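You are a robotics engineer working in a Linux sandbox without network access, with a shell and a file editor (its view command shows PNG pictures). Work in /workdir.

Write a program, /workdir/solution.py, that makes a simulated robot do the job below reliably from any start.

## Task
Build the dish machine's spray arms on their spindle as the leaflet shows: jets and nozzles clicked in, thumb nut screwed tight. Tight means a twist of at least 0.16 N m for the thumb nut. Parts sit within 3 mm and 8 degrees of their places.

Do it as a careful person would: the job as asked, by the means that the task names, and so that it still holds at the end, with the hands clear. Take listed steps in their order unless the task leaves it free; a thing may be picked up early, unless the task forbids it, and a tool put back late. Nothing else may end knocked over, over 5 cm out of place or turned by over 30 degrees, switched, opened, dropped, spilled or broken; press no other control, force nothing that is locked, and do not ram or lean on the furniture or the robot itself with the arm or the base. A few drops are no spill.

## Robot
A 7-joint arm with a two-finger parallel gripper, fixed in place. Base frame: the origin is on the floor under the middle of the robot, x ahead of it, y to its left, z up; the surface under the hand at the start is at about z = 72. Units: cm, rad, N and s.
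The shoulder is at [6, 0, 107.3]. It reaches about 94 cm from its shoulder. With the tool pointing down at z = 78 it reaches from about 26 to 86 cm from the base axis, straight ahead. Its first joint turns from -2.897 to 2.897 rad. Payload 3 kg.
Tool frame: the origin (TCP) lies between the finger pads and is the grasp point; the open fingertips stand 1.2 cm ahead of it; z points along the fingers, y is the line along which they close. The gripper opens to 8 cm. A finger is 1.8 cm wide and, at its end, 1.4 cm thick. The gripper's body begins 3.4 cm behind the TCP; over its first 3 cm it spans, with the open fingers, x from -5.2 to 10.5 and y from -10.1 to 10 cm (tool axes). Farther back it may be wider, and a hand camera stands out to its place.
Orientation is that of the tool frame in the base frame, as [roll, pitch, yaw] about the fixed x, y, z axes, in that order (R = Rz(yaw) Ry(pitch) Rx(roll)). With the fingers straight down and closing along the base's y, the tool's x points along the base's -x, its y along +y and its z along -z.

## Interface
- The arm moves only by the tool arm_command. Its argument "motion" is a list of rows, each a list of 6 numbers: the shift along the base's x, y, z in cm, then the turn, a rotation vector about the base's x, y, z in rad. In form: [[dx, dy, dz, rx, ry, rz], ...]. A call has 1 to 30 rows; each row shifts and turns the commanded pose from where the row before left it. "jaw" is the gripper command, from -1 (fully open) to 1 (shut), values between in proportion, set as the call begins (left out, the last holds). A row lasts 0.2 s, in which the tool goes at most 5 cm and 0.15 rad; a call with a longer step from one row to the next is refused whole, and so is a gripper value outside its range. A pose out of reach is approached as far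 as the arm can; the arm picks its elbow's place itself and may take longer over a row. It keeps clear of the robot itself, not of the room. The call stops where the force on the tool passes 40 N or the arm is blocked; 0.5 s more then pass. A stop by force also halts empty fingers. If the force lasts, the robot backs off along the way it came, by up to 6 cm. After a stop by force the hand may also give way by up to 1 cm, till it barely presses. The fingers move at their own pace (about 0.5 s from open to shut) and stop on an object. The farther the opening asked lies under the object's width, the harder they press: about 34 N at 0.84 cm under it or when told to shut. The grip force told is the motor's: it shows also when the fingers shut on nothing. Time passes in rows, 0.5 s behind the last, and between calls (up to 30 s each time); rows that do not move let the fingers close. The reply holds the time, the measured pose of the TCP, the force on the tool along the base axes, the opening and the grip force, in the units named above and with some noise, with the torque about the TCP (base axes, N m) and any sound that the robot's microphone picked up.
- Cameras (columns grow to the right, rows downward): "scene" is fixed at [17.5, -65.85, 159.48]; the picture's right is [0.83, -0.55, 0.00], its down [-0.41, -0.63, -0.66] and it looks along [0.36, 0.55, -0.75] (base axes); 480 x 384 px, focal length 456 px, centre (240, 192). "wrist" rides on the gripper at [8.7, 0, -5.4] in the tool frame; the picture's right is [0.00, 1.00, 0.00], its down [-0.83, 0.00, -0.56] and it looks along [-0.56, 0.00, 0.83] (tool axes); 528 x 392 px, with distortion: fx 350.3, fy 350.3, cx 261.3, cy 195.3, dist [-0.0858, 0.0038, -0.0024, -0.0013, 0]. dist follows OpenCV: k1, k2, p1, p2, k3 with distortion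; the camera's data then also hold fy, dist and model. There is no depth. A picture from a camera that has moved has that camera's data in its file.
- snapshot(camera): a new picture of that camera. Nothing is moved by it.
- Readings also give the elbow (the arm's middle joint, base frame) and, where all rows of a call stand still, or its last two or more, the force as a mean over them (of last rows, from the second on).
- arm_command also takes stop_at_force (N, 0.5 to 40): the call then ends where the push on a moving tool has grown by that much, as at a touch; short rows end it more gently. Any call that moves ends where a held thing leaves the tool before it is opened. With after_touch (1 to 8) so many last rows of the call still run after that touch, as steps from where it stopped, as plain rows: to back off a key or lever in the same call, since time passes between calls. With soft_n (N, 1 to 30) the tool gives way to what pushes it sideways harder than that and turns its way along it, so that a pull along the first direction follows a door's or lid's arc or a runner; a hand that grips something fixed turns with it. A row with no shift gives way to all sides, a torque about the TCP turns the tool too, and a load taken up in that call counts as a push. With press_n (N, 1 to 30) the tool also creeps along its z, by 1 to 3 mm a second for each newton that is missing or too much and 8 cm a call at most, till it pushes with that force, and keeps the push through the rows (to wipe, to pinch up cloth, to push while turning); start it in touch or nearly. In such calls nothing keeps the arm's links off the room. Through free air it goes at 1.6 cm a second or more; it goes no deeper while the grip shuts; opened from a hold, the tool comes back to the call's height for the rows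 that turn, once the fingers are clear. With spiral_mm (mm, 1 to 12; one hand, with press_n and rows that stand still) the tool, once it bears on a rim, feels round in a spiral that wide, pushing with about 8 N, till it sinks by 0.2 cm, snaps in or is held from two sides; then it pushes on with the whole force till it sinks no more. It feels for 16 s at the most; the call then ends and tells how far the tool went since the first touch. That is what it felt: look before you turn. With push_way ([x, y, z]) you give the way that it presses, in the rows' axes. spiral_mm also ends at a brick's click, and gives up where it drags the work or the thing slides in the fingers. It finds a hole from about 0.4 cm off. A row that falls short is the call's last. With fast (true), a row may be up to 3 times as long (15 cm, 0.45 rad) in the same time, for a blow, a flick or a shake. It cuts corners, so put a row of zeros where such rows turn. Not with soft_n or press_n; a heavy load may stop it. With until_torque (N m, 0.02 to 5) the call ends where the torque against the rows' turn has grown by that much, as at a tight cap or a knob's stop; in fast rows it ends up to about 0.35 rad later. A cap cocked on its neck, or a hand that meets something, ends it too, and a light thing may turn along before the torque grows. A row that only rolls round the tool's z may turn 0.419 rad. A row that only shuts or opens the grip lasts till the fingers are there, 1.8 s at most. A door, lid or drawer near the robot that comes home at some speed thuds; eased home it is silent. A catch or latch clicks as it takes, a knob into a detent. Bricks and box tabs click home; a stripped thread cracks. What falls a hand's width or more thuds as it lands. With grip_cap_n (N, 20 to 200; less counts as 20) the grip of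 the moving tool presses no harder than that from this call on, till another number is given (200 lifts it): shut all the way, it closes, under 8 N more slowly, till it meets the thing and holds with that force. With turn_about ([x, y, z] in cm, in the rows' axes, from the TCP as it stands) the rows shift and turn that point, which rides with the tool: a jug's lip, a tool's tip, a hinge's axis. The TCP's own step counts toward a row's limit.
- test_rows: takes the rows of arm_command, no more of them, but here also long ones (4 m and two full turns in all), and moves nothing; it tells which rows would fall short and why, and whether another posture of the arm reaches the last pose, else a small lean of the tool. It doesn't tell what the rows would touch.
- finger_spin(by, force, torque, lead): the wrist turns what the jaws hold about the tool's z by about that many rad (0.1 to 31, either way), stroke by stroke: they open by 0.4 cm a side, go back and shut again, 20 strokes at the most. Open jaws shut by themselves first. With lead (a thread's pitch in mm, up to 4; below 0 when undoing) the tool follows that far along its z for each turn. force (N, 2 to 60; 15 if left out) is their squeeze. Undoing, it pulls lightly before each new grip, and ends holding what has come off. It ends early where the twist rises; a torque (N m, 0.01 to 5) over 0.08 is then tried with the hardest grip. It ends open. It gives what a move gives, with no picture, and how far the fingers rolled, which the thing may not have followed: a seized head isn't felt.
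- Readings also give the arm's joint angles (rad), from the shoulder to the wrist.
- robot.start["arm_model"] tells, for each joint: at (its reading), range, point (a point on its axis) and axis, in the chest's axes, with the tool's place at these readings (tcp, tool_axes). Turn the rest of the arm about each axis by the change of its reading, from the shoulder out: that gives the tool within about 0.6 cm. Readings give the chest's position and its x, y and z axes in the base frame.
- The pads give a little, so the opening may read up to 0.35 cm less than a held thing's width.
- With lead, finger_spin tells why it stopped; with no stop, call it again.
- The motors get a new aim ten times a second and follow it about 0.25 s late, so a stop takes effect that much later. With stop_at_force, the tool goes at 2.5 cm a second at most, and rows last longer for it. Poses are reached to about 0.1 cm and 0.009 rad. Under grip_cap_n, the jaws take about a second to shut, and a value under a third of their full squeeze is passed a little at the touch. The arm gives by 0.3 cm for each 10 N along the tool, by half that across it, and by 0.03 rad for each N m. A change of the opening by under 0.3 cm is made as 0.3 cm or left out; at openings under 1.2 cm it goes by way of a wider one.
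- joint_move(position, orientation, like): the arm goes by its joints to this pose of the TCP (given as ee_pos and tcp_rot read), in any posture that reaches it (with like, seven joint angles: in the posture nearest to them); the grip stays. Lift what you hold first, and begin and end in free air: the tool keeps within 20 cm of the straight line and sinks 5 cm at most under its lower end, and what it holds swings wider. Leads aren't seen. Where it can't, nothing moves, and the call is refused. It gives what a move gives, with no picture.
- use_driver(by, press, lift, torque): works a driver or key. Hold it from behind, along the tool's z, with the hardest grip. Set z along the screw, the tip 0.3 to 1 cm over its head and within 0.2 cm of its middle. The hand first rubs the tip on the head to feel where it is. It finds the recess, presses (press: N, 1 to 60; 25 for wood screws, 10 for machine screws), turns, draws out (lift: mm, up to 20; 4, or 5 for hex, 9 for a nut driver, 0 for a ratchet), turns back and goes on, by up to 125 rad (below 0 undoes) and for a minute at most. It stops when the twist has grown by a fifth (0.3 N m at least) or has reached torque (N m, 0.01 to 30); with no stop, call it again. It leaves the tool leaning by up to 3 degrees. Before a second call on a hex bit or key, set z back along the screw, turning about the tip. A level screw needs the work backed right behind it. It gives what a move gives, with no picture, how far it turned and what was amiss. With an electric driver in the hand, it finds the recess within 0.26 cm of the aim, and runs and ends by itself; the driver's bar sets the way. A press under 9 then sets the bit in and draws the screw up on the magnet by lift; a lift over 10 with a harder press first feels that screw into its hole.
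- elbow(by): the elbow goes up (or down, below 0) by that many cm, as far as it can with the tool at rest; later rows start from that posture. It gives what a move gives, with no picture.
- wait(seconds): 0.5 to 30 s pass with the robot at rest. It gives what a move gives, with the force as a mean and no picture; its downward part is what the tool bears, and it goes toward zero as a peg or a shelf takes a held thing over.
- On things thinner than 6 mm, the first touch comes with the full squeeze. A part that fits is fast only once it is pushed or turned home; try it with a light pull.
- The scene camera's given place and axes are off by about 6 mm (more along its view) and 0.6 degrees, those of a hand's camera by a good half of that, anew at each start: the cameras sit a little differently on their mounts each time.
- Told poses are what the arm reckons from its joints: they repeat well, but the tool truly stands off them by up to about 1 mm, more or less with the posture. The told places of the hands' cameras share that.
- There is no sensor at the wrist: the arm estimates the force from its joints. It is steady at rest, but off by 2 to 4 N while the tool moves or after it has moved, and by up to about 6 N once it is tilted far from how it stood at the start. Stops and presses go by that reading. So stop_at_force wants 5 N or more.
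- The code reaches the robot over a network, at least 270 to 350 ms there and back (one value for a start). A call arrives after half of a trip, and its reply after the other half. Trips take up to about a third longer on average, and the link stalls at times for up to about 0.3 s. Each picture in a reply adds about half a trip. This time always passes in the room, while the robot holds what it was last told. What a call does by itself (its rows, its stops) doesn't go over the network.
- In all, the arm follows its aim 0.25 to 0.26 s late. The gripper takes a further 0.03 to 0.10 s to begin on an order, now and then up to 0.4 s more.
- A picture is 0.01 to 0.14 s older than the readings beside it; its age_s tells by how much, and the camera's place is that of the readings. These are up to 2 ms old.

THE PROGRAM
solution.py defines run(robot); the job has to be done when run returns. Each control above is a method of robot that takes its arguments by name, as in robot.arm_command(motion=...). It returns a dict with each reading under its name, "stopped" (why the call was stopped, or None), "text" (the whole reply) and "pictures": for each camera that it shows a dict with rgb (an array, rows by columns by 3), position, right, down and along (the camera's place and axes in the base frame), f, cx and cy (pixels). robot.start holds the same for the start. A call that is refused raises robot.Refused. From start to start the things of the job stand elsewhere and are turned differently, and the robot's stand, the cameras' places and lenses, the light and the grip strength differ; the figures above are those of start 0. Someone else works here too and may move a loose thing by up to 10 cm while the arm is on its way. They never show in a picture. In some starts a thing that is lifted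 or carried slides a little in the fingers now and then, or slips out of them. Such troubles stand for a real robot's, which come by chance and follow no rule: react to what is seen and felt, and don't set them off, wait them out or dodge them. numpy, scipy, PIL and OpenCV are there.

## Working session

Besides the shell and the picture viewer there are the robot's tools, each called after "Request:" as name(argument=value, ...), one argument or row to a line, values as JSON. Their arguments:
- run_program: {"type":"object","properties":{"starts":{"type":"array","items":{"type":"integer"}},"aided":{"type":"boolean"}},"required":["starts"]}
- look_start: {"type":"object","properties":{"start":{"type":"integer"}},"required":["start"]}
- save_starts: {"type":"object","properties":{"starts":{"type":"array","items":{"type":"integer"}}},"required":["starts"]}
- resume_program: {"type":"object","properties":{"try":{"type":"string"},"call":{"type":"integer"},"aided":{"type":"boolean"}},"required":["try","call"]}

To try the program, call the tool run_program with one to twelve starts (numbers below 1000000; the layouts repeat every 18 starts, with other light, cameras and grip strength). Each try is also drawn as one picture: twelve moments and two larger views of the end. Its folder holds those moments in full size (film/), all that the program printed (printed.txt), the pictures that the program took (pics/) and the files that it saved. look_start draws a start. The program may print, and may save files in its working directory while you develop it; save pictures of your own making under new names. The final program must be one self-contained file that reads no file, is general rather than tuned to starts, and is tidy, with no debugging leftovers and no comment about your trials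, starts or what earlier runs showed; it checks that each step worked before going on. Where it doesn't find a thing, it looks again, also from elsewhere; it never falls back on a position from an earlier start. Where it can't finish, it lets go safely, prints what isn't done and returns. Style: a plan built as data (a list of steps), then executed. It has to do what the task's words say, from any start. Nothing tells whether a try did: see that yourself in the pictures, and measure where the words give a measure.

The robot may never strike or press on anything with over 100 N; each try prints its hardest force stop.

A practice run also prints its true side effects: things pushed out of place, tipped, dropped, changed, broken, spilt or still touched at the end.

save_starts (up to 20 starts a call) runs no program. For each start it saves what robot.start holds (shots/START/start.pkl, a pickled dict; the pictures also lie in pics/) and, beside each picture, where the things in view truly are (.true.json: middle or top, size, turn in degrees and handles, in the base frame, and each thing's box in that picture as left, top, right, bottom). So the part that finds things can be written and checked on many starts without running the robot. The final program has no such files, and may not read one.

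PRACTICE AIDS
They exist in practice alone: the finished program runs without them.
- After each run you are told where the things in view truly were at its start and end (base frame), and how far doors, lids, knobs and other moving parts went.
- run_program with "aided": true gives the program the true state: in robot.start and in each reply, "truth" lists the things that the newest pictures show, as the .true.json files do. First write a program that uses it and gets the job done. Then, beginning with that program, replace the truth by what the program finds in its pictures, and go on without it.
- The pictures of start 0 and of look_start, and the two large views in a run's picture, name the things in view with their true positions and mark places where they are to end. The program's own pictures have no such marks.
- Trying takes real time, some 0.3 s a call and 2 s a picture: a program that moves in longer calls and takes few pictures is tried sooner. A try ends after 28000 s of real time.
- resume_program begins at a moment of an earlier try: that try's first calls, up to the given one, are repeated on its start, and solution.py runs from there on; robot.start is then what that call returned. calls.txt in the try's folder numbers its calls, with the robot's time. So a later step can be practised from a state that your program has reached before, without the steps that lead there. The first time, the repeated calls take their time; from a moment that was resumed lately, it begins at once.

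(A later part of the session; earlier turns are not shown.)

```bash
cd /workdir && cat src/d_arm.py && cat tmp/ed.py && cat tmp/dev_tail.py
```

```text
# --------------------------------------------------------------------- arm

class Hitch(Exception):
    """Something did not go as planned; the step can be tried again."""


class Chain:
    """The arm's joints, for many postures at once."""

    def __init__(self, start):
        model, chest = start["arm_model"], np.array(start["chest position"])
        self.rest, (self.low, self.high) = np.array(model["at"]), np.array(model["range"]).T
        self.pivots, self.axes = np.array(model["point"]) + chest, unit(model["axis"])
        left, _, right = np.linalg.svd(np.array(model["tool_axes"]).T)
        self.tool = pose(model["tcp"] + chest, left @ right)
        self.cross = np.array([np.cross(np.eye(3), axis) for axis in self.axes])

    def forward(self, joints):
        """The tool's poses, and the pivots and axes of the joints."""
        T = np.tile(np.eye(4), (len(joints), 1, 1))
        pivots, axes = [], []
        for turn, pivot, axis, cross in zip((joints - self.rest).T[..., None, None], self.pivots, self.axes, self.cross):
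            pivots.append(T[:, :3, :3] @ pivot + T[:, :3, 3])
            axes.append(T[:, :3, :3] @ axis)
            T[:, :3, :3] = T[:, :3, :3] @ (np.eye(3) + np.sin(turn) * cross + (1 - np.cos(turn)) * cross @ cross)
            T[:, :3, 3] = pivots[-1] - T[:, :3, :3] @ pivot
        return T @ self.tool, np.stack(pivots, 1), np.stack(axes, 1)

    def approach(self, goals, joints, rounds, margin=0.0, upright=0.0):
        """Moves the joints towards the goals by the least turns; gives them and what is left to go."""
        low, high = self.low + margin, self.high - margin
        for count in range(rounds + 1):
            tools, pivots, axes = self.forward(joints)
            error = np.c_[(goals[:, :3, 3] - tools[:, :3, 3]) / 40,
                          Rotation.from_matrix(goals[:, :3, :3] @ tools[:, :3, :3].transpose(0, 2, 1)).as_rotvec()]
            if count == rounds:
                return joints, norm(error, axis=1)
            slopes = np.concatenate([np.cross(axes, tools[:, None, :3, 3] - pivots) / 40, axes], 2)
            wish = -joints * np.eye(7)[2] * upright * (count < rounds - 8)
            error -= np.einsum("nij,ni->nj", slopes, wish)
            free = np.ones(joints.shape)
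            for _ in range(2):
                some = slopes * free[..., None]
                pull = np.linalg.solve(some.transpose(0, 2, 1) @ some + 1e-3 * np.eye(6), error[..., None])
                step = (some @ pull)[..., 0] + wish
                free[((joints <= low) & (step < 0)) | ((joints >= high) & (step > 0))] = 0
            joints = np.clip(joints + step * np.minimum(1, 0.35 / (abs(step).max(1, keepdims=True) + 1e-9)), low, high)

    def postures(self, goals, present):
        """The best posture for each pose, and its strain: 0 is easy, infinite is out of reach."""
        goals = np.asarray(goals)
        wrists = goals[:, :3, 3] - 21 * goals[:, :3, 2]
        base = np.arctan2(wrists[:, 1], wrists[:, 0])
        heading = np.arctan2(-goals[:, 0, 1], goals[:, 1, 1])
        seeds = [np.tile(present, (len(goals), 1))]
        for swing, lap in ((0, 0), (0, 1), (1.9, 0), (-1.9, 0)):
            roll = wrap(base - heading - 0.75 * swing + 0.8) - 0.8
            roll = roll - lap * np.sign(roll + 0.8) * 2 * math.pi
            seeds.append(np.column_stack(np.broadcast_arrays(base, 0.5, 0, 1.8, swing, 1.0, roll)))
        seeds = np.clip(np.concatenate(seeds), self.low, self.high)
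        joints, error = self.approach(np.tile(goals, (5, 1, 1)), seeds, 32, margin=0.12, upright=0.3)
        room = np.minimum(joints - self.low, self.high - joints)
        strain = (ramp(room, 0.5, 0.1).sum(1) + 2 * ramp(joints[:, 3], 1.1, 0.6) + 2 * ramp(abs(joints[:, 2]), 0.2, 1.4)
                  + ramp(joints[:, 5], 0.5, 0.1))
        strain = np.where((error < 0.004) & (joints[:, 3] > 0.6) & (abs(joints[:, 2]) < 1.3), strain, np.inf)
        best = (strain + 0.15 * norm(joints - present, axis=1)).reshape(5, -1).argmin(0) * len(goals) + np.arange(len(goals))
        return joints[best], strain[best]


# The gripper's body, the camera and the last links, as boxes in the tool frame or the camera's.
BODY = np.array([((-2.1, -10.2, -6.4), (2.1, 10.2, -3.4)), ((-3.2, -10.2, -10.6), (3.2, 10.2, -6.4)),
                 ((-5.2, -1.8, -8.2), (-2, 1.8, -4.2)), ((2, -1.5, -10), (8.5, 1.5, -6.8)),
                 ((-4.6, -9, -16), (4.6, 4.6, -10.6)), ((-5.2, -5.2, -29), (5.2, 5.2, -16))])
CAMERA_BODY = np.array([((-1.5, -1.4, -2.7), (1.5, 1.4, 0.1))])
BODY_CORNERS = np.vstack([*corners_of(BODY), apply(MOUNT, corners_of(CAMERA_BODY)[0])])


def box_distance(points, boxes):
    if not len(points):
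        return 99.0
    outside = np.maximum(boxes[:, None, 0] - points, points - boxes[:, None, 1])
    worst = outside.max(-1)
    return worst.min() if worst.min() < 0 else norm(np.maximum(outside, 0), axis=-1).min()


class Obstacles:
    """Everything that the hand must keep clear of, as points, besides the table and the wall."""

    PEGS = np.array([(x, y, 2.55) for x in (-4, 4) for y in (-2.8, 2.8)])
    RIB = np.array([(x, y, -0.02) for x in (-0.4, 0.4) for y in np.arange(-2.4, 2.5, 0.4)])

    def __init__(self, things, without=()):
        clouds = [apply(thing.at, thing.shape.skin) for thing in things if thing not in without]
        for rack in (thing for thing in things if thing.kind == "rack"):
            clouds.append(apply(rack.at, self.PEGS))
            clouds += [apply(pose(thing.middle - 0.2 * Z, rack.at[:3, :3]), self.RIB) for thing in things
                       if thing.kind == "washer" and norm(thing.middle - rack.middle) < 9 and not thing.fitted]
        clouds += [apply(thing.at, BOLTS.skin) for thing in things if thing.kind == "spindle"]
        self.points = np.concatenate(clouds)
        self.tree = cKDTree(self.points)
        self.leaflet = next(thing.at for thing in things if thing.kind == "leaflet")
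        self.board = self.points[self.points[:, 2] > TABLE + 3][::4]

    def _room(self, points):
        return min(points[:, 2].min() - TABLE, 17 - apply(inv(self.leaflet), points)[:, 0].max())

    def fingers(self, tool, gap, with_table=True):
        boxes = finger_boxes(gap) + np.outer((0, 1), 0.05 * Z)
        near = self.points[self.tree.query_ball_point(tool[:3, 3], gap / 2 + 6.5)]
        room = box_distance(apply(inv(tool), near), boxes)
        return min(room, self._room(apply(tool, np.vstack(corners_of(boxes))))) if with_table else room

    def body(self, tool):
        corners = apply(tool, BODY_CORNERS)
        near = self.points[((self.points > corners.min(0) - 2) & (self.points < corners.max(0) + 2)).all(1)]
        local = apply(inv(tool), near)
        return min(box_distance(local, BODY), box_distance(apply(inv(MOUNT), local), CAMERA_BODY), self._room(corners))

    def links(self, pivots):
        spine = np.linspace(pivots[3], pivots[5], 8)
        return min(norm(self.board - spine[:, None], axis=2).min(), self._room(spine)) - 8

    def load(self, shape, T):
        points = apply(T, shape.skin[::2])
        return min(self.tree.query(points, distance_upper_bound=5)[0].min() - 0.3, self._room(points))

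    def hand(self, tool, gap, held=None):
        """The least room round the hand and what it holds, given as (shape, pose in the tool)."""
        room = min(self.fingers(tool, gap), self.body(tool))
        return min(room, self.load(held[0], tool @ held[1])) if held else room


YIELD = 0.15


def steps_between(a, b, stride=4.0, swing=0.13):
    shift, turn = b[:3, 3] - a[:3, 3], turn_between(a, b)
    count = max(1, math.ceil(max(norm(shift) / stride, norm(turn) / swing)))
    return [nudged(a, np.r_[shift, turn] * k / count) for k in range(1, count + 1)]


class Hand:
    """Moves the tool. Rows add up on the commanded pose, so that pose is kept here as aim."""

    def __init__(self, robot):
        self.robot, self.reply = robot, robot.start
        self.chain, self.eye = Chain(robot.start), Eye()
        self.aim, self.opening = self.measured, OPEN
        self.heard = ""

    @property
    def measured(self):
        return pose(self.reply["ee_pos"], Rotation.from_euler("xyz", self.reply["tcp_rot"]).as_matrix())

    @property
    def joints(self):
        return np.array(self.reply["joint angles"])

    @property
    def gap(self):
        return self.reply["finger_gap"]

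    def call(self, control, **arguments):
        try:
            self.reply = getattr(self.robot, control)(**arguments)
        except self.robot.Refused as refusal:
            raise Hitch(f"{control} was refused: {refusal}")
        self.heard += "".join(line for line in self.reply["text"].splitlines() if line.startswith("heard"))
        return self.reply

    def rows(self, poses):
        return [np.r_[b[:3, 3] - a[:3, 3], turn_between(a, b)].tolist() for a, b in zip([self.aim] + poses, poses)]

    def follow(self, poses, **options):
        """Runs through the poses, one to a row; False if it was stopped on the way."""
        for first in range(0, len(poses), 30):
            batch = poses[first:first + 30]
            reply = self.call("arm_command", motion=self.rows(batch), **options)
            if reply["stopped"] or "out of reach" in reply["text"]:
                self.aim = self.measured
                return False
            self.aim = batch[-1]
        return True

    def glide(self, poses):
        """A move through free air, which ends at rest."""
        if not self.follow(poses + poses[-1:] * 2):
            raise Hitch(f"the arm did not get through: {self.reply['stopped'] or 'out of reach'}")
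        off = np.r_[self.aim[:3, 3] - self.measured[:3, 3], turn_between(self.measured, self.aim)]
        if norm(off[:3]) > 0.25 or norm(off[3:]) > 0.016:
            goal, self.aim = self.aim, self.measured
            self.follow(steps_between(self.aim, goal) + [goal] * 2)

    def line(self, goal, stride=4.0):
        self.glide(steps_between(self.aim, goal, stride))

    def creep(self, goal):
        """A short move that also makes up for how far the tool stands off its aim."""
        self.aim = self.measured
        self.line(goal, 0.5)

    def rise(self, by, stride=2.0):
        self.line(shifted(self.aim, Z * by), stride)

    def feel(self, goal, force, stride=0.3):
        """Goes straight for the goal; False if the push grew by that force before it."""
        return self.follow(steps_between(self.aim, goal, stride) + [goal], stop_at_force=force)

    def press(self, by, force):
        """Pushes down on what it touches. Under that load the arm yields outwards, so the aim slants inwards."""
        inward = -unit(self.aim[:3, 3] * (1, 1, 0))
        return self.feel(shifted(self.aim, by * (YIELD * inward - Z)), force, 0.1)

    def open(self, width):
        width = float(np.clip(width, 0, OPEN))
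        if width != self.opening:
            self.opening = width
            self.call("arm_command", motion=[[0.0] * 6], jaw=1 - 2 * width / OPEN)

    def turn_nut(self, by, torque, lead):
        """Turns what stands between the fingers stroke by stroke; gives why that ended early, if it did."""
        stopped = self.call("finger_spin", by=by, force=15, torque=torque, lead=lead)["stopped"]
        self.aim, self.opening = self.measured, self.gap
        return stopped

    def look(self):
        picture = self.robot.snapshot(camera="wrist")["pictures"]["wrist"]
        return View(picture, OPEN if self.opening == OPEN else self.gap, self.eye)

    def route(self, goal, posture, obstacles, held):
        """A way to the goal that goes up, across and down, no higher than it has to; None if there is none."""
        start = self.aim
        low = max(start[2, 3], goal[2, 3])
        for height, detour in ((0, 0), (3, 0), (6, 0), (9, 0), (13, 0), (18, 0), (13, 15), (25, 15)):
            if height and low + height > TABLE + 40:
                continue
            up, over = [shifted(end, Z * (low + height - end[2, 3])) for end in (start, goal)]
            across = self._crossing(up, over, posture, detour)
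            way = (steps_between(start, up) + [up] if up[2, 3] > start[2, 3] + 0.01 else []) + across
            way += [over] + steps_between(over, goal) if over[2, 3] > goal[2, 3] + 0.01 else []
            if obstacles is None or self._passes(way, obstacles, held):
                return way
        return None

    def _crossing(self, a, b, posture, detour):
        """Straight from a to b, turning as the joints would on their own shortest way."""
        shares = np.linspace(0, 1, 40)[:, None]
        first = self.chain.approach(a[None], self.joints[None], 10)[0]
        last = self.chain.approach(b[None], posture[None], 10)[0]
        poses = self.chain.forward(first + shares * (last - first))[0]
        slip_a, slip_b = turn_between(poses[0], a), turn_between(poses[-1], b)
        inward = -unit((a + b)[:3, 3] * (1, 1, 0)) * detour
        way, previous = [], a
        for T, (share,) in zip(poses, shares):
            T = pose(a[:3, 3] + share * (b - a)[:3, 3] + inward * math.sin(math.pi * share),
                     spin((1 - share) * slip_a + share * slip_b) @ T[:3, :3])
            if share == 1 or norm((T - previous)[:3, 3]) > 2.8 or norm(turn_between(previous, T)) > 0.09:
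                way += steps_between(previous, T, 4.8, 0.145)
                previous = T
        return way

    def _passes(self, way, obstacles, held):
        """Whether the joints can follow a way, with room that may be scant only near its ends."""
        joints, previous, gap = self.joints[None], self.aim, max(self.gap, 1.0)
        ends = [(end, min(obstacles.hand(end, gap, held), 0.6) - 0.15) for end in (self.aim, way[-1])]
        for T in way:
            for between in steps_between(previous, T, 2.5, 0.1):
                wanted = min(room + 0.15 * norm((between - end)[:2, 3]) + norm(turn_between(end, between))
                             for end, room in ends)
                if obstacles.hand(between, gap, held) < min(wanted, 1.2):
                    return False
            joints, error = self.chain.approach(T[None], joints, 5, margin=0.02)
            if error[0] > 0.02 or obstacles.links(self.chain.forward(joints)[1][0]) < 1:
                return False
            previous = T
        return True

    def travel(self, goal, obstacles, held=None):
        """Goes to a pose by a clear way, and lifts the elbow there if it has sunk."""
        (posture,), (strain,) = self.chain.postures([goal], self.joints)
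        if strain == np.inf or (obstacles and obstacles.hand(goal, max(self.gap, 1.0), held) < -0.2):
            raise Hitch("the hand has no room or no reach where it is to go")
        way = self.route(goal, posture, obstacles, held)
        if way is None:
            self.unwind(goal, posture)
            way = self.route(goal, posture, obstacles, held)
        if way is None:
            raise Hitch("there is no clear way for the hand")
        self.glide(way)
        sunk = self.chain.forward(posture[None])[1][0, 3, 2] - self.reply["elbow"][2]
        if sunk > 2:
            self.call("elbow", by=float(sunk))
            self.creep(goal)

    def unwind(self, goal, posture):
        """Goes high over the table and there, by the joints, into a posture like the one wanted at the goal."""
        self.follow(steps_between(self.aim, shifted(self.aim, Z * max(0, TABLE + 36 - self.aim[2, 3]))))
        if self.measured[2, 3] < TABLE + 24:
            raise Hitch("the hand does not get high enough to change the arm's posture")
        outward = unit(goal[:3, 3] * (1, 1, 0))
        stations = np.array([pose(reach * outward + Z * (TABLE + 36), goal[:3, :3]) for reach in (56, 62, 50, 68, 44)])
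        joints, error = self.chain.approach(stations, np.tile(posture, (len(stations), 1)), 30, 0.1, 0.3)
        best = (error > 0.004).argmin()
        self.call("joint_move", position=stations[best, :3, 3].tolist(), like=joints[best].tolist(),
                  orientation=Rotation.from_matrix(goal[:3, :3]).as_euler("xyz").tolist())
        self.aim = self.measured
def sub(path, old, new, count=1):
    s=open(path).read()
    assert old in s, (path, old)
    open(path,'w').write(s.replace(old,new,count))
def cut(path, start, end, new):
    s=open(path).read(); i=s.index(start); j=s.index(end,i) if end else len(s)
    open(path,'w').write(s[:i]+new+s[j:])
A,B,C,D,E,F=['/workdir/src/'+n for n in ('a_shapes.py','b_vision.py','c_world.py','d_arm.py','e_plan.py','f_job.py')]


# ===== dev tail =====
import re, sys as _sys, pickle as _pk, time as _time, traceback as _tb
np.set_printoptions(suppress=True, linewidth=220, precision=2)
_NAME={'arm bearing':'bearing','arm spacer':'spacer','thrust washer':'washer','rinse nozzle':'nozzle','thumb nut':'nut','nozzle rack':'rack','jet rack':'rack','spray arm leaflet':'leaflet'}
class _S: gap=8; depth=0; n=0; truth=None; job=None; out=None
def _log(*a): print('  '*_S.depth+' '.join(str(x) for x in a))
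def _tr(thing,at=None):
    c=[t for t in (_S.truth or []) if _NAME.get(t['name'],t['name'])==thing.kind]
    m=thing.middle if at is None else apply(at,thing.shape.middle)
    s=f'{thing.kind}@{m} tilt={tilt_of(thing.at if at is None else at)/DEG:.0f} s={thing.score:.2f}'
    if thing.shape.sockets: s+=f' yaw={bearing((thing.at if at is None else at)[:3,0])/DEG:.1f}'
    if not c: return s
    t=min(c,key=lambda t:norm(m-t['centre']))
    return s+f" | err={m-t['centre']} ttilt={t['tilt']} tyaw={t['yaw']}"
class _Proxy:
    def __init__(s,r): s._r=r; s.start=r.start; s.Refused=r.Refused
    def __getattr__(s,name):
        def f(**k):
            _S.n+=1
            r=getattr(s._r,name)(**k)
            extra=[l[:230] for l in r['text'].split('\n') if not l.startswith(('time','ee_pos','tcp_rot','contact','moment','finger_gap','grasp_f','joint','elbow:','chest','mean force','truth'))]
            if name=='snapshot':
                _S.truth=r.get('truth')
                if SAVE: _pk.dump(dict(pic=r['pictures']['wrist'],gap=_S.gap,truth=_S.truth),open(f'v{_S.n:03d}.pkl','wb'))
                _log(f'#{_S.n} snapshot')
            else:
                _S.gap=r['finger_gap']
                kk={a:(len(b) if a=='motion' else np.round(b,2)) for a,b in k.items()}
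                _log(f"#{_S.n} {name[:6]} {kk} t={r['time']} p={r['ee_pos']} F={r['contact_force']} gap={r['finger_gap']}",(f"M={r['moment']}" if name=='finger_spin' else ''),(r['stopped'] or '')[:200].split(': the force on the tool changed')[0],[e for e in extra if not e.startswith('stopped')] or '')
            return r
        return f
def _wrap(cls,name,after=None):
    f=getattr(cls,name)
    def g(self,*a,**k):
        t=_time.process_time()
        if cls is Job and name not in ('slide_in','right_stem','plan_grip','look_at_hold','sits','clicked_in'): _log('>',name,*[_tr(x) if isinstance(x,Thing) else x for x in a if not isinstance(x,(np.ndarray,list))])
        if cls is Job: _S.depth+=1
        try:
            r=f(self,*a,**k)
            if after: _log('=',name,after(self,r,*a),f'({_time.process_time()-t:.1f}s)')
            return r
        except Hitch as h:
            if cls is Job: _log('!! HITCH',name,h)
            raise
        finally:
            if cls is Job: _S.depth-=1
    setattr(cls,name,g); g.__name__=name
def _hold(h): return f'o={h[:3,3]} pitch={hand_pitch(h)/DEG:.1f} y={h[1,2]:.2f}'
def _tool(T): return 'None' if T is None else f'{T[:3,3]} head={bearing(np.cross(T[:3,1],Z))/DEG:.0f} pitch={math.atan2(-T[2,0],-T[2,2])/DEG:.0f}'
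def _last(s,r,*a): return '; '.join(_tr(t) for t in s.world.fitted() if t.kind==(a[0] if a else 'nut'))
_wrap(Job,'survey',lambda s,r:'\n'.join(_tr(t) for t in s.world.things))
_wrap(Job,'measure_spindle',lambda s,r:f'{s.axis} heading {s.heading/DEG:.1f} leaflet {bearing(s.world.one("leaflet").at[:3,1])/DEG:.1f}')
for _n in ('make_room','take','lay','study','turn','cross_arms','recover','uncover','set_arms'): _wrap(Job,_n)
_wrap(Job,'sits',lambda s,r,p,v:f'{r} '+_tr(p))
_wrap(Job,'set_in'); _wrap(Job,'slide_in',lambda s,r,*a:f'depth={r:.2f} z'+_zs()); _wrap(Job,'press_home'); _wrap(Job,'straighten'); _wrap(Job,'clicked_in',lambda s,r,p,reach:f'{r} '+_lean(p,reach)+' TRUTH '+_state(s.hand))
def _lean(p,reach):
    l=inv(p.host.at)@p.at; return f"in={p.host.shape.seat-apply(l,p.shape.low*Z)[2]:.2f} lean r{l[0,2]*np.sign(reach)/DEG:.0f} t{l[1,2]*np.sign(reach)/DEG:.0f} s={p.score:.2f}"
_wrap(World,'follow_stem',lambda s,r,p,reach,v,c:f'{r} '+_lean(p,reach))
def _state(hand):
    if not _S.truth: return ''
    p=hand.measured[:3,3]
    c=[x for x in _S.truth if x['name'] in('rinse nozzle','red jet','blue jet')]
    if not c: return ''
    n=min(c,key=lambda x:norm(p-x['centre'])); noz=n['name']=='rinse nozzle'
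    a=[x for x in _S.truth if x['name']==('rinse arm' if noz else 'wash arm')]
    if not a: return ''
    a=a[0]; y=a['yaw']*DEG; v=np.array(n['centre'])-a['centre']; r=v@level(y)
    deep=(83.67 if noz else 79.6)-n['centre'][2]-a['tilt']*DEG*(abs(r)-1.4)
    return f"t{n['tilt']} a{a['tilt']} y{a['yaw']:.0f} r{abs(r):.2f} tan{np.sign(r)*v@level(y+math.pi/2):.2f} in{deep:.2f}"
def _spy(name):
    f=getattr(Hand,name)
    def g(self,*a,**k):
        r=f(self,*a,**k); who=_sys._getframe(1).f_code.co_name
        if who in('set_in','press_home','slide_in','straighten') and _S.truth:
            self.look(); _log('TRUTH',who,name,a[1],_state(self),'SNAP' if 'snap' in self.heard else '',f"F{self.reply['contact_force'][2]:.0f}")
        return r
    setattr(Hand,name,g)
_spy('feel'); _spy('press')
_fo=Hand.follow
def _follow(self,*a,**k):
    r=_fo(self,*a,**k)
    if _sys._getframe(1).f_code.co_name=='slide_in': _S.zs=_S.__dict__.get('zs','')+f' {100*(self.measured-self.aim)[2,3]:.0f}'
    return r
Hand.follow=_follow
def _zs():
    z=_S.__dict__.get('zs',''); _S.zs=''; return z
_wrap(Job,'right_stem',lambda s,r,*a:(s.hand.look(),_log('TRUTH righted',r,_state(s.hand)))[1] if _S.truth else r)
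_wrap(Job,'over_socket',lambda s,r,*a:_tool(r)+f' ERR rel={wrap(bearing(r[:3,2])-bearing(s.axis-r[:3,3]))/DEG:.0f}')
_wrap(Job,'over_tip',lambda s,r,*a:_tool(r)+f' ERR {(s.hand.measured-r)[:3,3]}')
for _n in ('thread','plug','screw'): _wrap(Job,_n)
_wrap(Job,'_read',lambda s,r,*a:s.world.missing())
_wrap(Job,'look_at_hold',lambda s,r:_hold(s.held.hold)+' '+_tr(s.held.part,r[1].at))
_wrap(World,'recognise',lambda s,r,t,v:f'{r} '+_tr(t))
_wrap(World,'follow_arms',lambda s,r,*a:'; '.join(re.sub(r'@.*?tilt=\d+','',_tr(t),1) for t in s.arms()))
_wrap(Job,'plan_grip',lambda s,r,*a:r and f'{_tool(r.tool)} {_hold(r.hold)} c={r.cost:.1f} w={r.width} op={r.opening:.1f}')
_wrap(Planner,'spot',lambda s,r,*a:_tool(r))
_wrap(Planner,'working_arms',lambda s,r:[round(bearing(t.at[:3,0])/DEG) for t in r])
DEV_HOOK
PLAN=[(n,getattr(Job,f.__name__),*a) for n,f,*a in PLAN]
def _checkpoint(i,f):
    def g(job,*a):
        _S.job=job
        st={k:v for k,v in job.__dict__.items() if k not in('hand','planner')}
        class P(_pk.Pickler):
            def reducer_override(s,o):
                if type(o).__name__ in('Thing','World','Grip','Eye'): return (dict,(),None,None,iter([('__cls',type(o).__name__)]+list(o.__dict__.items())))
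                return NotImplemented
        P(open(f'ck{_S.n:03d}.pkl','wb')).dump((i,st,job.hand.eye,job.hand.aim,job.hand.opening))
        _log(f'===== step {i} {PLAN[i][0]} after call {_S.n} cpu={_time.process_time():.0f}')
        return f(job,*a)
    return g
PLAN=[(n,_checkpoint(i,f),*a) for i,(n,f,*a) in enumerate(PLAN)]
def _revive(o,memo):
    if id(o) in memo: return memo[id(o)]
    if isinstance(o,dict) and '__cls' in o:
        x=memo[id(o)]=object.__new__(globals()[o['__cls']]); x.__dict__.update({k:_revive(v,memo) for k,v in o.items() if k!='__cls'}); return x
    if isinstance(o,dict): return {k:_revive(v,memo) for k,v in o.items()}
    if isinstance(o,list): return [_revive(v,memo) for v in o]
    if isinstance(o,tuple): return tuple(_revive(v,memo) for v in o)
    return o
_run=run
def run(robot):
    global PLAN
    out=_sys.stdout; _sys.stdout=open('log.txt','w',buffering=1); _S.depth=0; _S.n=0
    try:
        if RESUME:
            import base64
            i,st,eye,aim,op=_revive(_pk.loads(base64.b64decode(RESUME)),{})
            def init(self,robot):
                self.standing=None; self.__dict__.update(st); self.hand=Hand(robot); self.hand.eye=eye; self.hand.aim=aim; self.hand.opening=op; self.planner=Planner(self.hand,self.world)
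            Job.__init__=init; _S.n=RESUME_N
            full=PLAN; PLAN=[(n,(lambda *a:None) if k<i else f,*a) for k,(n,f,*a) in enumerate(full)]
        _run(_Proxy(robot))
    except Exception:
        print('CRASH',_tb.format_exc())
    _sys.stdout.close(); _sys.stdout=out
    L=open('log.txt').read().split('\n')
    print('\n'.join([l[:110] for l in L if any(l.startswith(p[0]+':') for p in PLAN)][:8]+[l[:200] for l in L[-(8 if any(l.startswith('CRASH') for l in L) else 2):]]))
```

```bash
cd /workdir && cat src/e_plan.py && cat tmp/ins.sh tmp/lg.sh tmp/hk6.py tmp/build.py
```

```text
# ---------------------------------------------------------------- planning

PAD_MIDDLE, PAD_HALF = np.array([0, 0, 0.3]), 0.9
PAD_CORNERS = np.array([(-0.9, 0, 1.2), (0.9, 0, 1.2)])
SIDEWAYS = -75 * DEG
USUAL_HOLD = pose((-1.15, 0, 0.8), hand_axes(0, SIDEWAYS).T)
ROUND = np.arange(0, 360, 7.5) * DEG
HIGHER = 3.0


@dataclass
class Grip:
    """A part between the pads: the hand's pose that takes it, and the part's pose in the tool."""
    part: Thing
    tool: np.ndarray
    hold: np.ndarray
    width: float
    cost: float = 0.0
    opening: float = OPEN


def hand_pitch(hold):
    """The pitch that the hand has while a part held like this stands upright."""
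    return math.atan2(-hold[0, 2], -hold[2, 2])


def upended(shape, T):
    """The same pose of a part that has two like faces, with the other face as its top."""
    return T @ pose(2 * shape.middle, spin(X * math.pi))


def closings(part, to_fit):
    """The lines along which the fingers may close on a part: (direction, width, points of contact, floor, cost).

    The square ones come first. The others hold less well and only serve to move the part.
    """
    shape, axes = part.shape, part.at[:3, :3]
    band = apply(part.at, np.outer(np.linspace(*shape.band, 9), Z))
    if shape.sockets:
        ways = [axes @ level((side + turn) * DEG) for side in (90, -90) for turn in (0, 14, -14, 27, -27)]
    else:
        first = unit(np.cross(axes[:, 2], Z if abs(axes[2, 2]) < 0.999 else X))
        ways = [spin(axes[:, 2] * turn * DEG) @ first for turn in range(0, 360, 15)]
    found = [(way, shape.width, band, TABLE + 0.1, 0) for way in ways if abs(way[2]) < 0.55]
    if to_fit:
        return found
    if shape.sockets:
        hub = apply(part.at, np.outer(np.linspace(shape.seat + 0.35, shape.high[2], 3), Z))
        return found + [(axes @ level((end + turn) * DEG), shape.width, hub, part.at[2, 3] + shape.seat + 0.02, 2)
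                        for end in (0, 180) for turn in (0, 20, -20, 40, -40)]
    skin = apply(part.at, shape.skin)
    for way in (level(bearing(axes[:, 2]) + turn * DEG) for turn in range(0, 360, 15)):
        spread, slant = skin @ way, abs(way @ axes[:, 2])
        ends = [skin[abs(spread - end) < 0.05].mean(0) for end in (spread.min(), spread.max())]
        if slant > 0.2:
            found.append((way, np.ptp(spread), np.mean(ends, 0)[None], TABLE + 0.1, 1.5 if slant > 0.99 else 4))
    return found


def grips(part, to_fit):
    """The grips on a part that the table allows; with to_fit, only those it can be fitted with."""
    shape, found = part.shape, []
    offsets = np.stack(np.meshgrid(np.arange(-14, 15) * 0.07, [0], np.arange(3, 22) * 0.06), -1).reshape(-1, 3)
    for (way, width, contacts, floor, extra), pitch in itertools.product(closings(part, to_fit),
                                                                         np.arange(-45, 41, 5) * DEG):
        ahead = spin(-way * pitch) @ unit(way * way[2] - Z)
        axes, middle = np.c_[np.cross(way, ahead), way, ahead], contacts.mean(0)
        at = upended(shape, part.at) if shape.two_faced and (axes.T @ part.at[:3, 2]) @ (1, 0, -1) < 0 else part.at
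        inset = PAD_HALF - abs(offsets[:, None] + (contacts - middle) @ axes - PAD_MIDDLE).max(-1)
        bite = ramp(inset, 0, 0.5).mean(1)
        height = middle[2] - offsets @ axes[2]
        lowest = height + (PAD_CORNERS @ axes[2]).min() - (width / 2 + 2.0) * abs(way[2])
        cost = np.where((bite > 0.13) & (lowest > floor), 2.5 * (1 - bite), np.inf)
        cost += extra + 0.3 * abs(offsets[:, 0]) + 3 * abs(way[2]) + 0.5 * pitch ** 2
        if to_fit:
            cost += fitting_cost(shape, pose(axes=axes.T) @ shifted(at, -middle), offsets)
        while np.isfinite(cost).any():
            best = cost.argmin()
            tool = pose(middle - axes @ offsets[best], axes)
            found.append(Grip(part, tool, inv(tool) @ at, width, cost[best]))
            cost[height < height[best] + 0.2] = np.inf
    return found


def fitting_cost(shape, local, offsets=np.zeros((1, 3)), lenient=0.0):
    """How ill a hold suits the fitting of a part, for each offset of the part in the pads."""
    pitch, up = hand_pitch(local), local[:3, 2]
    proud = (PAD_MIDDLE - local[:3, 3] - offsets) @ up - PAD_HALF * abs(up).sum() + lenient
    off = max(0, abs(pitch) - lenient / 2)
    if shape in (JET, NOZZLE):
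        cost = 3 * min(abs(pitch - SIDEWAYS) - lenient / 2, off)
        return np.where((proud > 0.1) & (cost < 0.7), cost, np.inf)
    if shape is NUT:
        centred = abs(local[0, 3] + offsets[:, 0]) < 0.04 + lenient
        return np.where((proud > 0) & centred & (off < 4 * DEG), 8 * off, np.inf)
    if shape.sockets:
        return np.where((proud > 0.3 - 4 * lenient) & (off < 31 * DEG), off + 2 * abs(local[1, 0]), np.inf)
    cost = min(abs(pitch - SIDEWAYS) + 0.3, off) if -92 * DEG - lenient < pitch < 31 * DEG + lenient else np.inf
    return np.where(proud > -0.08 - lenient, cost, np.inf)


def aligned(tool, hold, seat):
    """The tool's pose changed just enough to stand a held part on a seat."""
    part = tool @ hold
    hinge = np.cross(part[:3, 2], seat[:3, 2])
    turn = unit(hinge) * math.atan2(norm(hinge), part[:3, 2] @ seat[:3, 2])
    return nudged(tool, np.r_[seat[:3, 3] - part[:3, 3], turn], part[:3, 3])


def hovering(tool, up=1.9):
    """The hand's pose drawn back from a socket so far that the camera sees the socket over the fingers."""
    return shifted(tool, up * Z - (2.4 + 1.2 * up) * unit(tool[:3, 2] * (1, 1, 0)))


def mouth(arm, reach):
    """The pose of a socket's mouth, leaning as it does when the push tips the arm on the spindle."""
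    return pose(apply(arm.at, np.array([reach, 0, arm.shape.seat])), tipped(arm.heading, math.copysign(TIPPING, reach)))


def landing(tool, arm, reach):
    """The hand's pose at a socket, changed so that the stem stands upright on the bar just outside that socket."""
    beside = apply(arm.at, np.array([reach + math.copysign(2 * arm.shape.mouth + 0.05, reach), 0, arm.shape.seat]))
    return pose(beside, spin(Z * arm.heading)) @ inv(mouth(arm, reach)) @ tool


def laying(shape, hold):
    """How to lay a held part on the table so that it is easy to fit next: (cost, hand's pose at heading 0)."""
    if shape in (JET, NOZZLE):
        rests = [(90, 12, 0)]
    elif shape is NUT:
        rests = [(0, 25, 0), (90, 9, 4), (180, 10, 9)]
    else:
        rests = [(0, 25, 0), (180, 25, 0), (90, 9, 2)] if shape.two_faced else [(0, 8, 0)]
    pitches = np.arange(-60, 41, 2) * DEG
    ups = np.c_[-np.sin(pitches), 0 * pitches, -np.cos(pitches)]
    part_low = (apply(hold, shape.skin) @ ups.T).min(0)
    hand_low = np.minimum((PAD_CORNERS @ ups.T).min(0) - 0.08, (BODY_CORNERS @ ups.T).min(0) - 0.25)
    fall, tilts = np.maximum(part_low - hand_low, 0), np.arccos(np.clip(ups @ hold[:3, 2], -1, 1)) / DEG
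    cost = np.min([np.where(abs(tilts - tilt) < off, extra + abs(tilts - tilt) / off * 1.5, 14 + abs(tilts - tilt) / 30)
                   for tilt, off, extra in rests], 0) + 3 * fall + 10 * (fall > 0.5) + 0.3 * pitches ** 2
    best = cost.argmin()
    return cost[best], pose(Z * (TABLE + 0.04 + fall[best] - part_low[best]), hand_axes(0, pitches[best]))


class Planner:
    """Picks poses for the hand that the arm reaches and that keep clear of things.

    Unrest adds chance to the costs, so that a step that has failed is not tried in just the same way again.
    """

    def __init__(self, hand, world):
        self.hand, self.world = hand, world
        self.unrest, self.dice = 0.0, np.random.default_rng(0)

    def obstacles(self, *without, extra=()):
        return Obstacles(self.world.things + list(extra), without)

    def best(self, tools, costs, check, enough=6):
        """The cheapest of the poses, as (cost, index); check(index) adds to the cost, or is None if ruled out."""
        if not len(tools):
            return None
        joints, strain = self.hand.chain.postures(tools, self.hand.joints)
        costs = np.array(costs) + 0.5 * strain + 0.08 * norm(joints - self.hand.joints, axis=1)
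        costs += self.unrest * self.dice.random(len(costs))
        found = []
        for index in np.argsort(costs)[:np.isfinite(costs).sum()]:
            if len(found) >= enough or (found and costs[index] > min(found)[0]):
                break
            extra = check(index)
            if extra is not None:
                found.append((costs[index] + extra, index))
        return min(found, default=None)

    @staticmethod
    def crowding(obstacles, tool, gap, lifts=(0, 2, 5, 10), spare=0.12):
        """A cost for little room round the hand at a pose and above it; None for too little."""
        body, fingers = 99, 99
        for lift in lifts:
            body = min(body, obstacles.body(shifted(tool, Z * lift)))
            fingers = min(fingers, obstacles.fingers(shifted(tool, Z * lift), gap, with_table=False))
            if body < 0.2 or fingers < spare:
                return None
        return 1.2 * ramp(body, 1.2, 0.2) + ramp(fingers, 0.5, 0.1)

    def grip(self, part, to_fit, extra=(), without=(), near=None):
        """The best grip on a part, to fit it with or else to lay it elsewhere; None if there is none."""
        obstacles, itself = self.obstacles(part, *without, extra=extra), self.obstacles(*without)
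        overhead = Obstacles([thing for thing in self.world.things + list(extra)
                              if thing.fitted or thing.kind == "leaflet"], without)
        if any(overhead.load(part.shape, shifted(part.at, Z * lift)) < 0.1 for lift in np.arange(2.5, 12)):
            return None
        options = grips(part, to_fit)
        for grip in options:
            grip.cost += 0 if to_fit else laying(part.shape, grip.hold)[0]
            grip.cost += 0 if near is None else 2 * norm(turn_between(near, grip.tool))
        options.sort(key=lambda grip: grip.cost)

        def check(grip):
            for play, cost in ((1.5, 0), (0.7, 0.6)):
                crowding = self.crowding(obstacles, grip.tool, grip.width + play)
                if crowding is not None and itself.body(grip.tool) > 0.2:
                    grip.opening = grip.width + play
                    return crowding + cost
            return None
        for first in range(0, len(options), 600):
            some = options[first:first + 600]
            found = self.best([grip.tool for grip in some], [grip.cost for grip in some],
                              lambda index: check(some[index]), 12)
            if found:
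                return some[found[1]]
        return None

    def threading(self, held, seat, spins=ROUND):
        """The best pose of the hand that holds a part at a seat on the spindle; None if there is none."""
        obstacles = self.obstacles(held.part)
        tools = [seat @ pose(axes=spin(Z * turn)) @ inv(held.hold) for turn in spins]

        def check(index):
            if obstacles.load(held.part.shape, shifted(tools[index] @ held.hold, 1.5 * Z)) < 0:
                return None
            return self.crowding(obstacles, tools[index], held.width + 0.8, (0, 2, 5), -0.5)
        found = self.best(tools, np.zeros(len(tools)), check, 48)
        return found and tools[found[1]]

    def plugging(self, held, arm, reach, extra=(), spins=ROUND):
        """The best pose of the hand that holds a part in a socket, as (cost, pose); None if there is none."""
        obstacles = self.obstacles(held.part, extra=extra)
        below = self.obstacles(held.part, arm, *self.world.riders(arm), extra=[ghost for ghost in extra if ghost is not arm])
        tools = [mouth(arm, reach) @ pose(axes=spin(Z * turn)) @ inv(held.hold) for turn in spins]

        def check(index):
            tool, gap = tools[index], held.width + 0.8
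            sunk = shifted(tool, -Z * TIPPING * abs(reach))
            if below.body(sunk) < 0.15 or below.fingers(sunk, gap) < 0.1:
                return None
            if obstacles.hand(hovering(tool), gap, (NOZZLE, held.hold)) < 0.25:
                return None
            landed = shifted(landing(tool, arm, reach), 0.8 * Z)
            if obstacles.body(landed) < 0.2 or below.body(shifted(landed, -Z * TIPPING * abs(reach))) < 0.15:
                return None
            return self.crowding(obstacles, shifted(tool, 0.3 * Z), gap, (0, 2, 5), -0.3)
        hovers = [shifted(hovering(tool), up * Z) for up in (0, HIGHER) for tool in tools]
        strain = self.hand.chain.postures(hovers, self.hand.joints)[1].reshape(2, -1).max(0)
        found = self.best(tools, 0.3 * strain, check, 48)
        return found and (found[0], tools[found[1]])

    def above(self, part, reach, height, gap, across):
        """The best pose of the hand in line with a part in a socket, its fingers closing along across; or None."""
        obstacles, axes = self.obstacles(part), mouth(part.host, reach)[:3, :3]
        tools = [pose(apply(part.at, height * Z), axes @ hand_axes(turn)) for turn in ROUND[::2]]
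        found = self.best(tools, [3 * norm(np.cross(tool[:3, 1], across)) for tool in tools],
                          lambda index: self.crowding(obstacles, tools[index], gap, (0, 2, 5), -0.3))
        return found and tools[found[1]]

    def reaches(self, arm, reach, extra=()):
        """What it costs to fill a socket with a part that is held as usual."""
        found = self.plugging(Grip(None, None, USUAL_HOLD, JET.width), arm, reach, extra, ROUND[::2])
        return found[0] if found else np.inf

    def working_arms(self):
        """The two arms as they will stand on the spindle, turned so that all their sockets are in reach."""
        axis, options = self.world.one("spindle").at[:3, 3], []
        for slant in (45, -45, 30, -30, 60, -60):
            heading = bearing(axis) + slant * DEG
            arms = [Thing(kind, pose(axis + Z * height, spin(Z * (heading + turn))), fitted=True)
                    for kind, height, turn in (("wash arm", 4.5, 0), ("rinse arm", 9.1, math.pi / 2))]
            options.append((sum(min(10, self.reaches(arm, reach, arms[:count + 1]))
                                for count, arm in enumerate(arms) for reach in arm.shape.sockets), arms))
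        return min(options, key=FIRST)[1]

    def spot(self, held, extra, choosy=True):
        """A pose of the hand that lays a held part on a bare place; if choosy, one from where it is easy to fit."""
        part, shape, hold = held.part, held.part.shape, held.hold
        laid, obstacles, spots = laying(shape, hold)[1], self.obstacles(part), self.world.bare[::3]
        room = obstacles.tree.query(np.c_[spots, np.full(len(spots), TABLE + 0.5)])[0] - min(shape.reach, 4)
        out = norm(spots, axis=1)
        costs = (0.04 * norm(spots - self.hand.aim[:2, 3], axis=1) + 0.06 * abs(out - 58) + 2 * ramp(out, 48, 38)
                 + 3 * ramp(room, 8, 2) + 3 * ramp(norm(spots - self.world.one("spindle").at[:2, 3], axis=1), 29, 18))
        tried = []
        for spot in spots[room > 2][np.argsort(costs[room > 2])]:
            if len(tried) > 50:
                break
            if not self.world.on_table(spot, 9) or any(norm(spot - other) < 4 for other in tried):
                continue
            tried.append(spot)
            tools = [pose((*spot, 0), spin(Z * heading)) @ laid for heading in np.arange(0, 360, 30) * DEG]

            def check(index):
                tool = tools[index]
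                later = at_rest(shape, tool @ hold)
                ends = apply(later, np.array([shape.low, shape.high]))
                if (obstacles.tree.query(apply(later, shape.skin[::2]))[0].min() < (2 if part.small else 3.5)
                        or not all(self.world.on_table(end, 4) for end in ends)):
                    return None
                crowding = self.crowding(obstacles, tool, held.width + 1.2, (0, 4))
                return None if crowding is None or (choosy and not self._can_go_on(part, later, extra)) else crowding
            found = self.best(tools, [(tool @ hold)[:2, 2] @ unit(spot) for tool in tools], check, 1)
            if found:
                return tools[found[1]]
        return None

    def _can_go_on(self, part, later, extra):
        with self.world.supposing([(part, later)]):
            return self.grip(part, part.shape is not NUT or tilt_of(later) < 0.1, extra) is not None

    def viewpoint(self, point, distance, earlier=()):
        """A pose of the hand from which the camera sees a point, from another side than the earlier pictures."""
        obstacles, tools, costs, rays = self.obstacles(), [], [], []
        used = [unit(point - view.camera[:3, 3]) for view in earlier]
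        for heading, pitch in itertools.product(np.arange(0, 360, 30) * DEG, np.arange(-30, 31, 10) * DEG):
            axes = hand_axes(heading + bearing(point), pitch)
            ray = axes @ MOUNT[:3, :3] @ unit((0, -0.12, 1))
            rays.append(ray)
            tools.append(pose(point - ray * distance - axes @ MOUNT[:3, 3], axes))
            costs.append(2 * abs(math.acos(-ray[2]) - 0.5) + 0.25 * norm(turn_between(self.hand.aim, tools[-1]))
                         + 3 * sum(ramp(norm(ray - other), 0.7, 0) for other in used))

        def check(index):
            if obstacles.hand(tools[index], OPEN) < 1.5:
                return None
            sight = point - np.outer(np.arange(3, distance), rays[index])
            return 3 * ramp(obstacles.tree.query(sight)[0].min(), 1.5, 0.5)
        found = self.best(tools, costs, check, 4)
        return found and tools[found[1]]

    def turning(self, arm, angle):
        """The poses of the hand that, astride a fitted arm, turn it by an angle; None if there are none."""
        obstacles, shape = self.obstacles(arm, *self.world.riders(arm)), arm.shape
        turns = np.linspace(0, angle, 2 + int(abs(angle) / (3 * DEG)))
        spots = (np.mean(np.abs(shape.sockets)), shape.high[0] - 1.4)
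        ways = [[arm.at @ pose(axes=spin(Z * turn)) @ pose((end * reach, 0, 1.6), hand_axes(heading, pitch * DEG))
                 for turn in turns]
                for pitch in (0, -20, 20) for end in (1, -1) for reach in spots for heading in (0, math.pi)]

        def check(index):
            way = ways[index]
            if self.obstacles().body(way[0]) < 0.3:
                return None
            costs = [self.crowding(obstacles, tool, shape.bar + 1.6) for tool in way[::3] + way[-1:]]
            if None in costs:
                return None
            joints, strain = self.hand.chain.postures(way[:1], self.hand.joints)
            for tool in way:
                joints, error = self.hand.chain.approach(tool[None], joints, 6, margin=0.08)
                if error[0] > 0.005 or joints[0, 3] < 0.6:
                    return None
            return max(costs)
        found = self.best([way[0] for way in ways], np.arange(len(ways)) // 8 * 0.3, check, 6)
        return found and ways[found[1]]
#!/bin/bash
# insertion digest
grep -h "TRUTH\|= over_socket\|= slide_in\|> set_in\|> straighten\|HITCH \(set_in\|press_home\|clicked_in\)\|= look_at_hold.*NOPE" /workdir/runs/$1*/log.txt | sed -e 's/^ *//' -e 's/> set_in \([a-z ]*\) \(wash\|rinse\) arm.* \([-0-9.]*\)$/>> \1 \3/' -e 's/= over_socket .* pitch=\(\S*\) ERR\(.*\) rel/ over p\1 \2 rel/' -e 's/TRUTH //' -e 's/([0-9.]*s)//' -e 's/  */ /g' | cut -c1-150
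#!/bin/bash
# lg.sh run from to : compact log view
sed -n "${2:-1},${3:-\$}p" /workdir/runs/$1*/log.txt | grep -v '> plan_grip\|> look_at_hold\|snapshot\|'"'jaw'"'.*NOPE' | sed -e 's/^ *//' -e "s/arm_co //" -e "s/'//g" -e 's/motion: /m/' -e 's/stop_at_force: /saf/' -e 's/the force on the tool changed.*of\b//' -e 's/: the force on the tool changed[^[]*//' -e 's/  */ /g' -e 's/ t=[0-9.]*//' | cut -c1-${W:-200}
PLAN=PLAN[:15]; TRIES=4
_p=Hand.press
def _pp(self,by,force):
    who=_sys._getframe(1).f_code.co_name
    if who=='set_in':
        k=_S.__dict__.get('k',0); _S.k=k+1
        r=self.feel(shifted(self.aim,-Z*.3),9,.1)
        h=_S.job.held; end=(self.measured@h.hold@pose(h.part.shape.low*Z))[:3,3]; arm=_S.job.world.one('rinse arm')
        if k: self.aim=self.measured; self.follow(steps_between(self.aim,nudged(self.aim,np.r_[0,0,0,arm.at[:3,k%2]*9*DEG],end),.1,.03))
    else: r=_p(self,by,force)
    self.look(); _log('TRUTH',who,'press',force,_state(self),'SNAP' if 'snap' in self.heard else '',self.reply['contact_force']); return r
Hand.press=_pp
"""usage: build.py [final] | [dev] [save] [resume RUN NNN] [call N] [hook file]"""
import sys,glob,base64,re
a=sys.argv[1:]
s=''.join(open(f).read() for f in sorted(glob.glob('/workdir/src/[a-z]_*.py')))
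if 'final' not in a:
    r=None;n=0
    if 'resume' in a:
        d=glob.glob('/workdir/runs/'+a[a.index('resume')+1]+'*')[0]; n=int(a[a.index('resume')+2]); r=f'{d}/ck{n:03d}.pkl'
        if 'call' in a: n=int(a[a.index('call')+1])
        else: n=max(int(l.split()[0]) for l in open(d+'/calls.txt') if l.split()[0].isdigit() and int(l.split()[0])<=n and 'snapshot' not in l)
        print('try',d.split('/')[-1],'call',n)
    s+=f"\nSAVE={'save' in a}\nRESUME={base64.b64encode(open(r,'rb').read()) if r else None!r}\nRESUME_N={n}\n"
    s+=open('/workdir/tmp/dev_tail.py').read().replace('DEV_HOOK',open(a[a.index('hook')+1]).read() if 'hook' in a else '')
compile(s,'solution.py','exec')
open('/workdir/solution.py','w').write(s); print(len(s.split('\n')),'lines')
```

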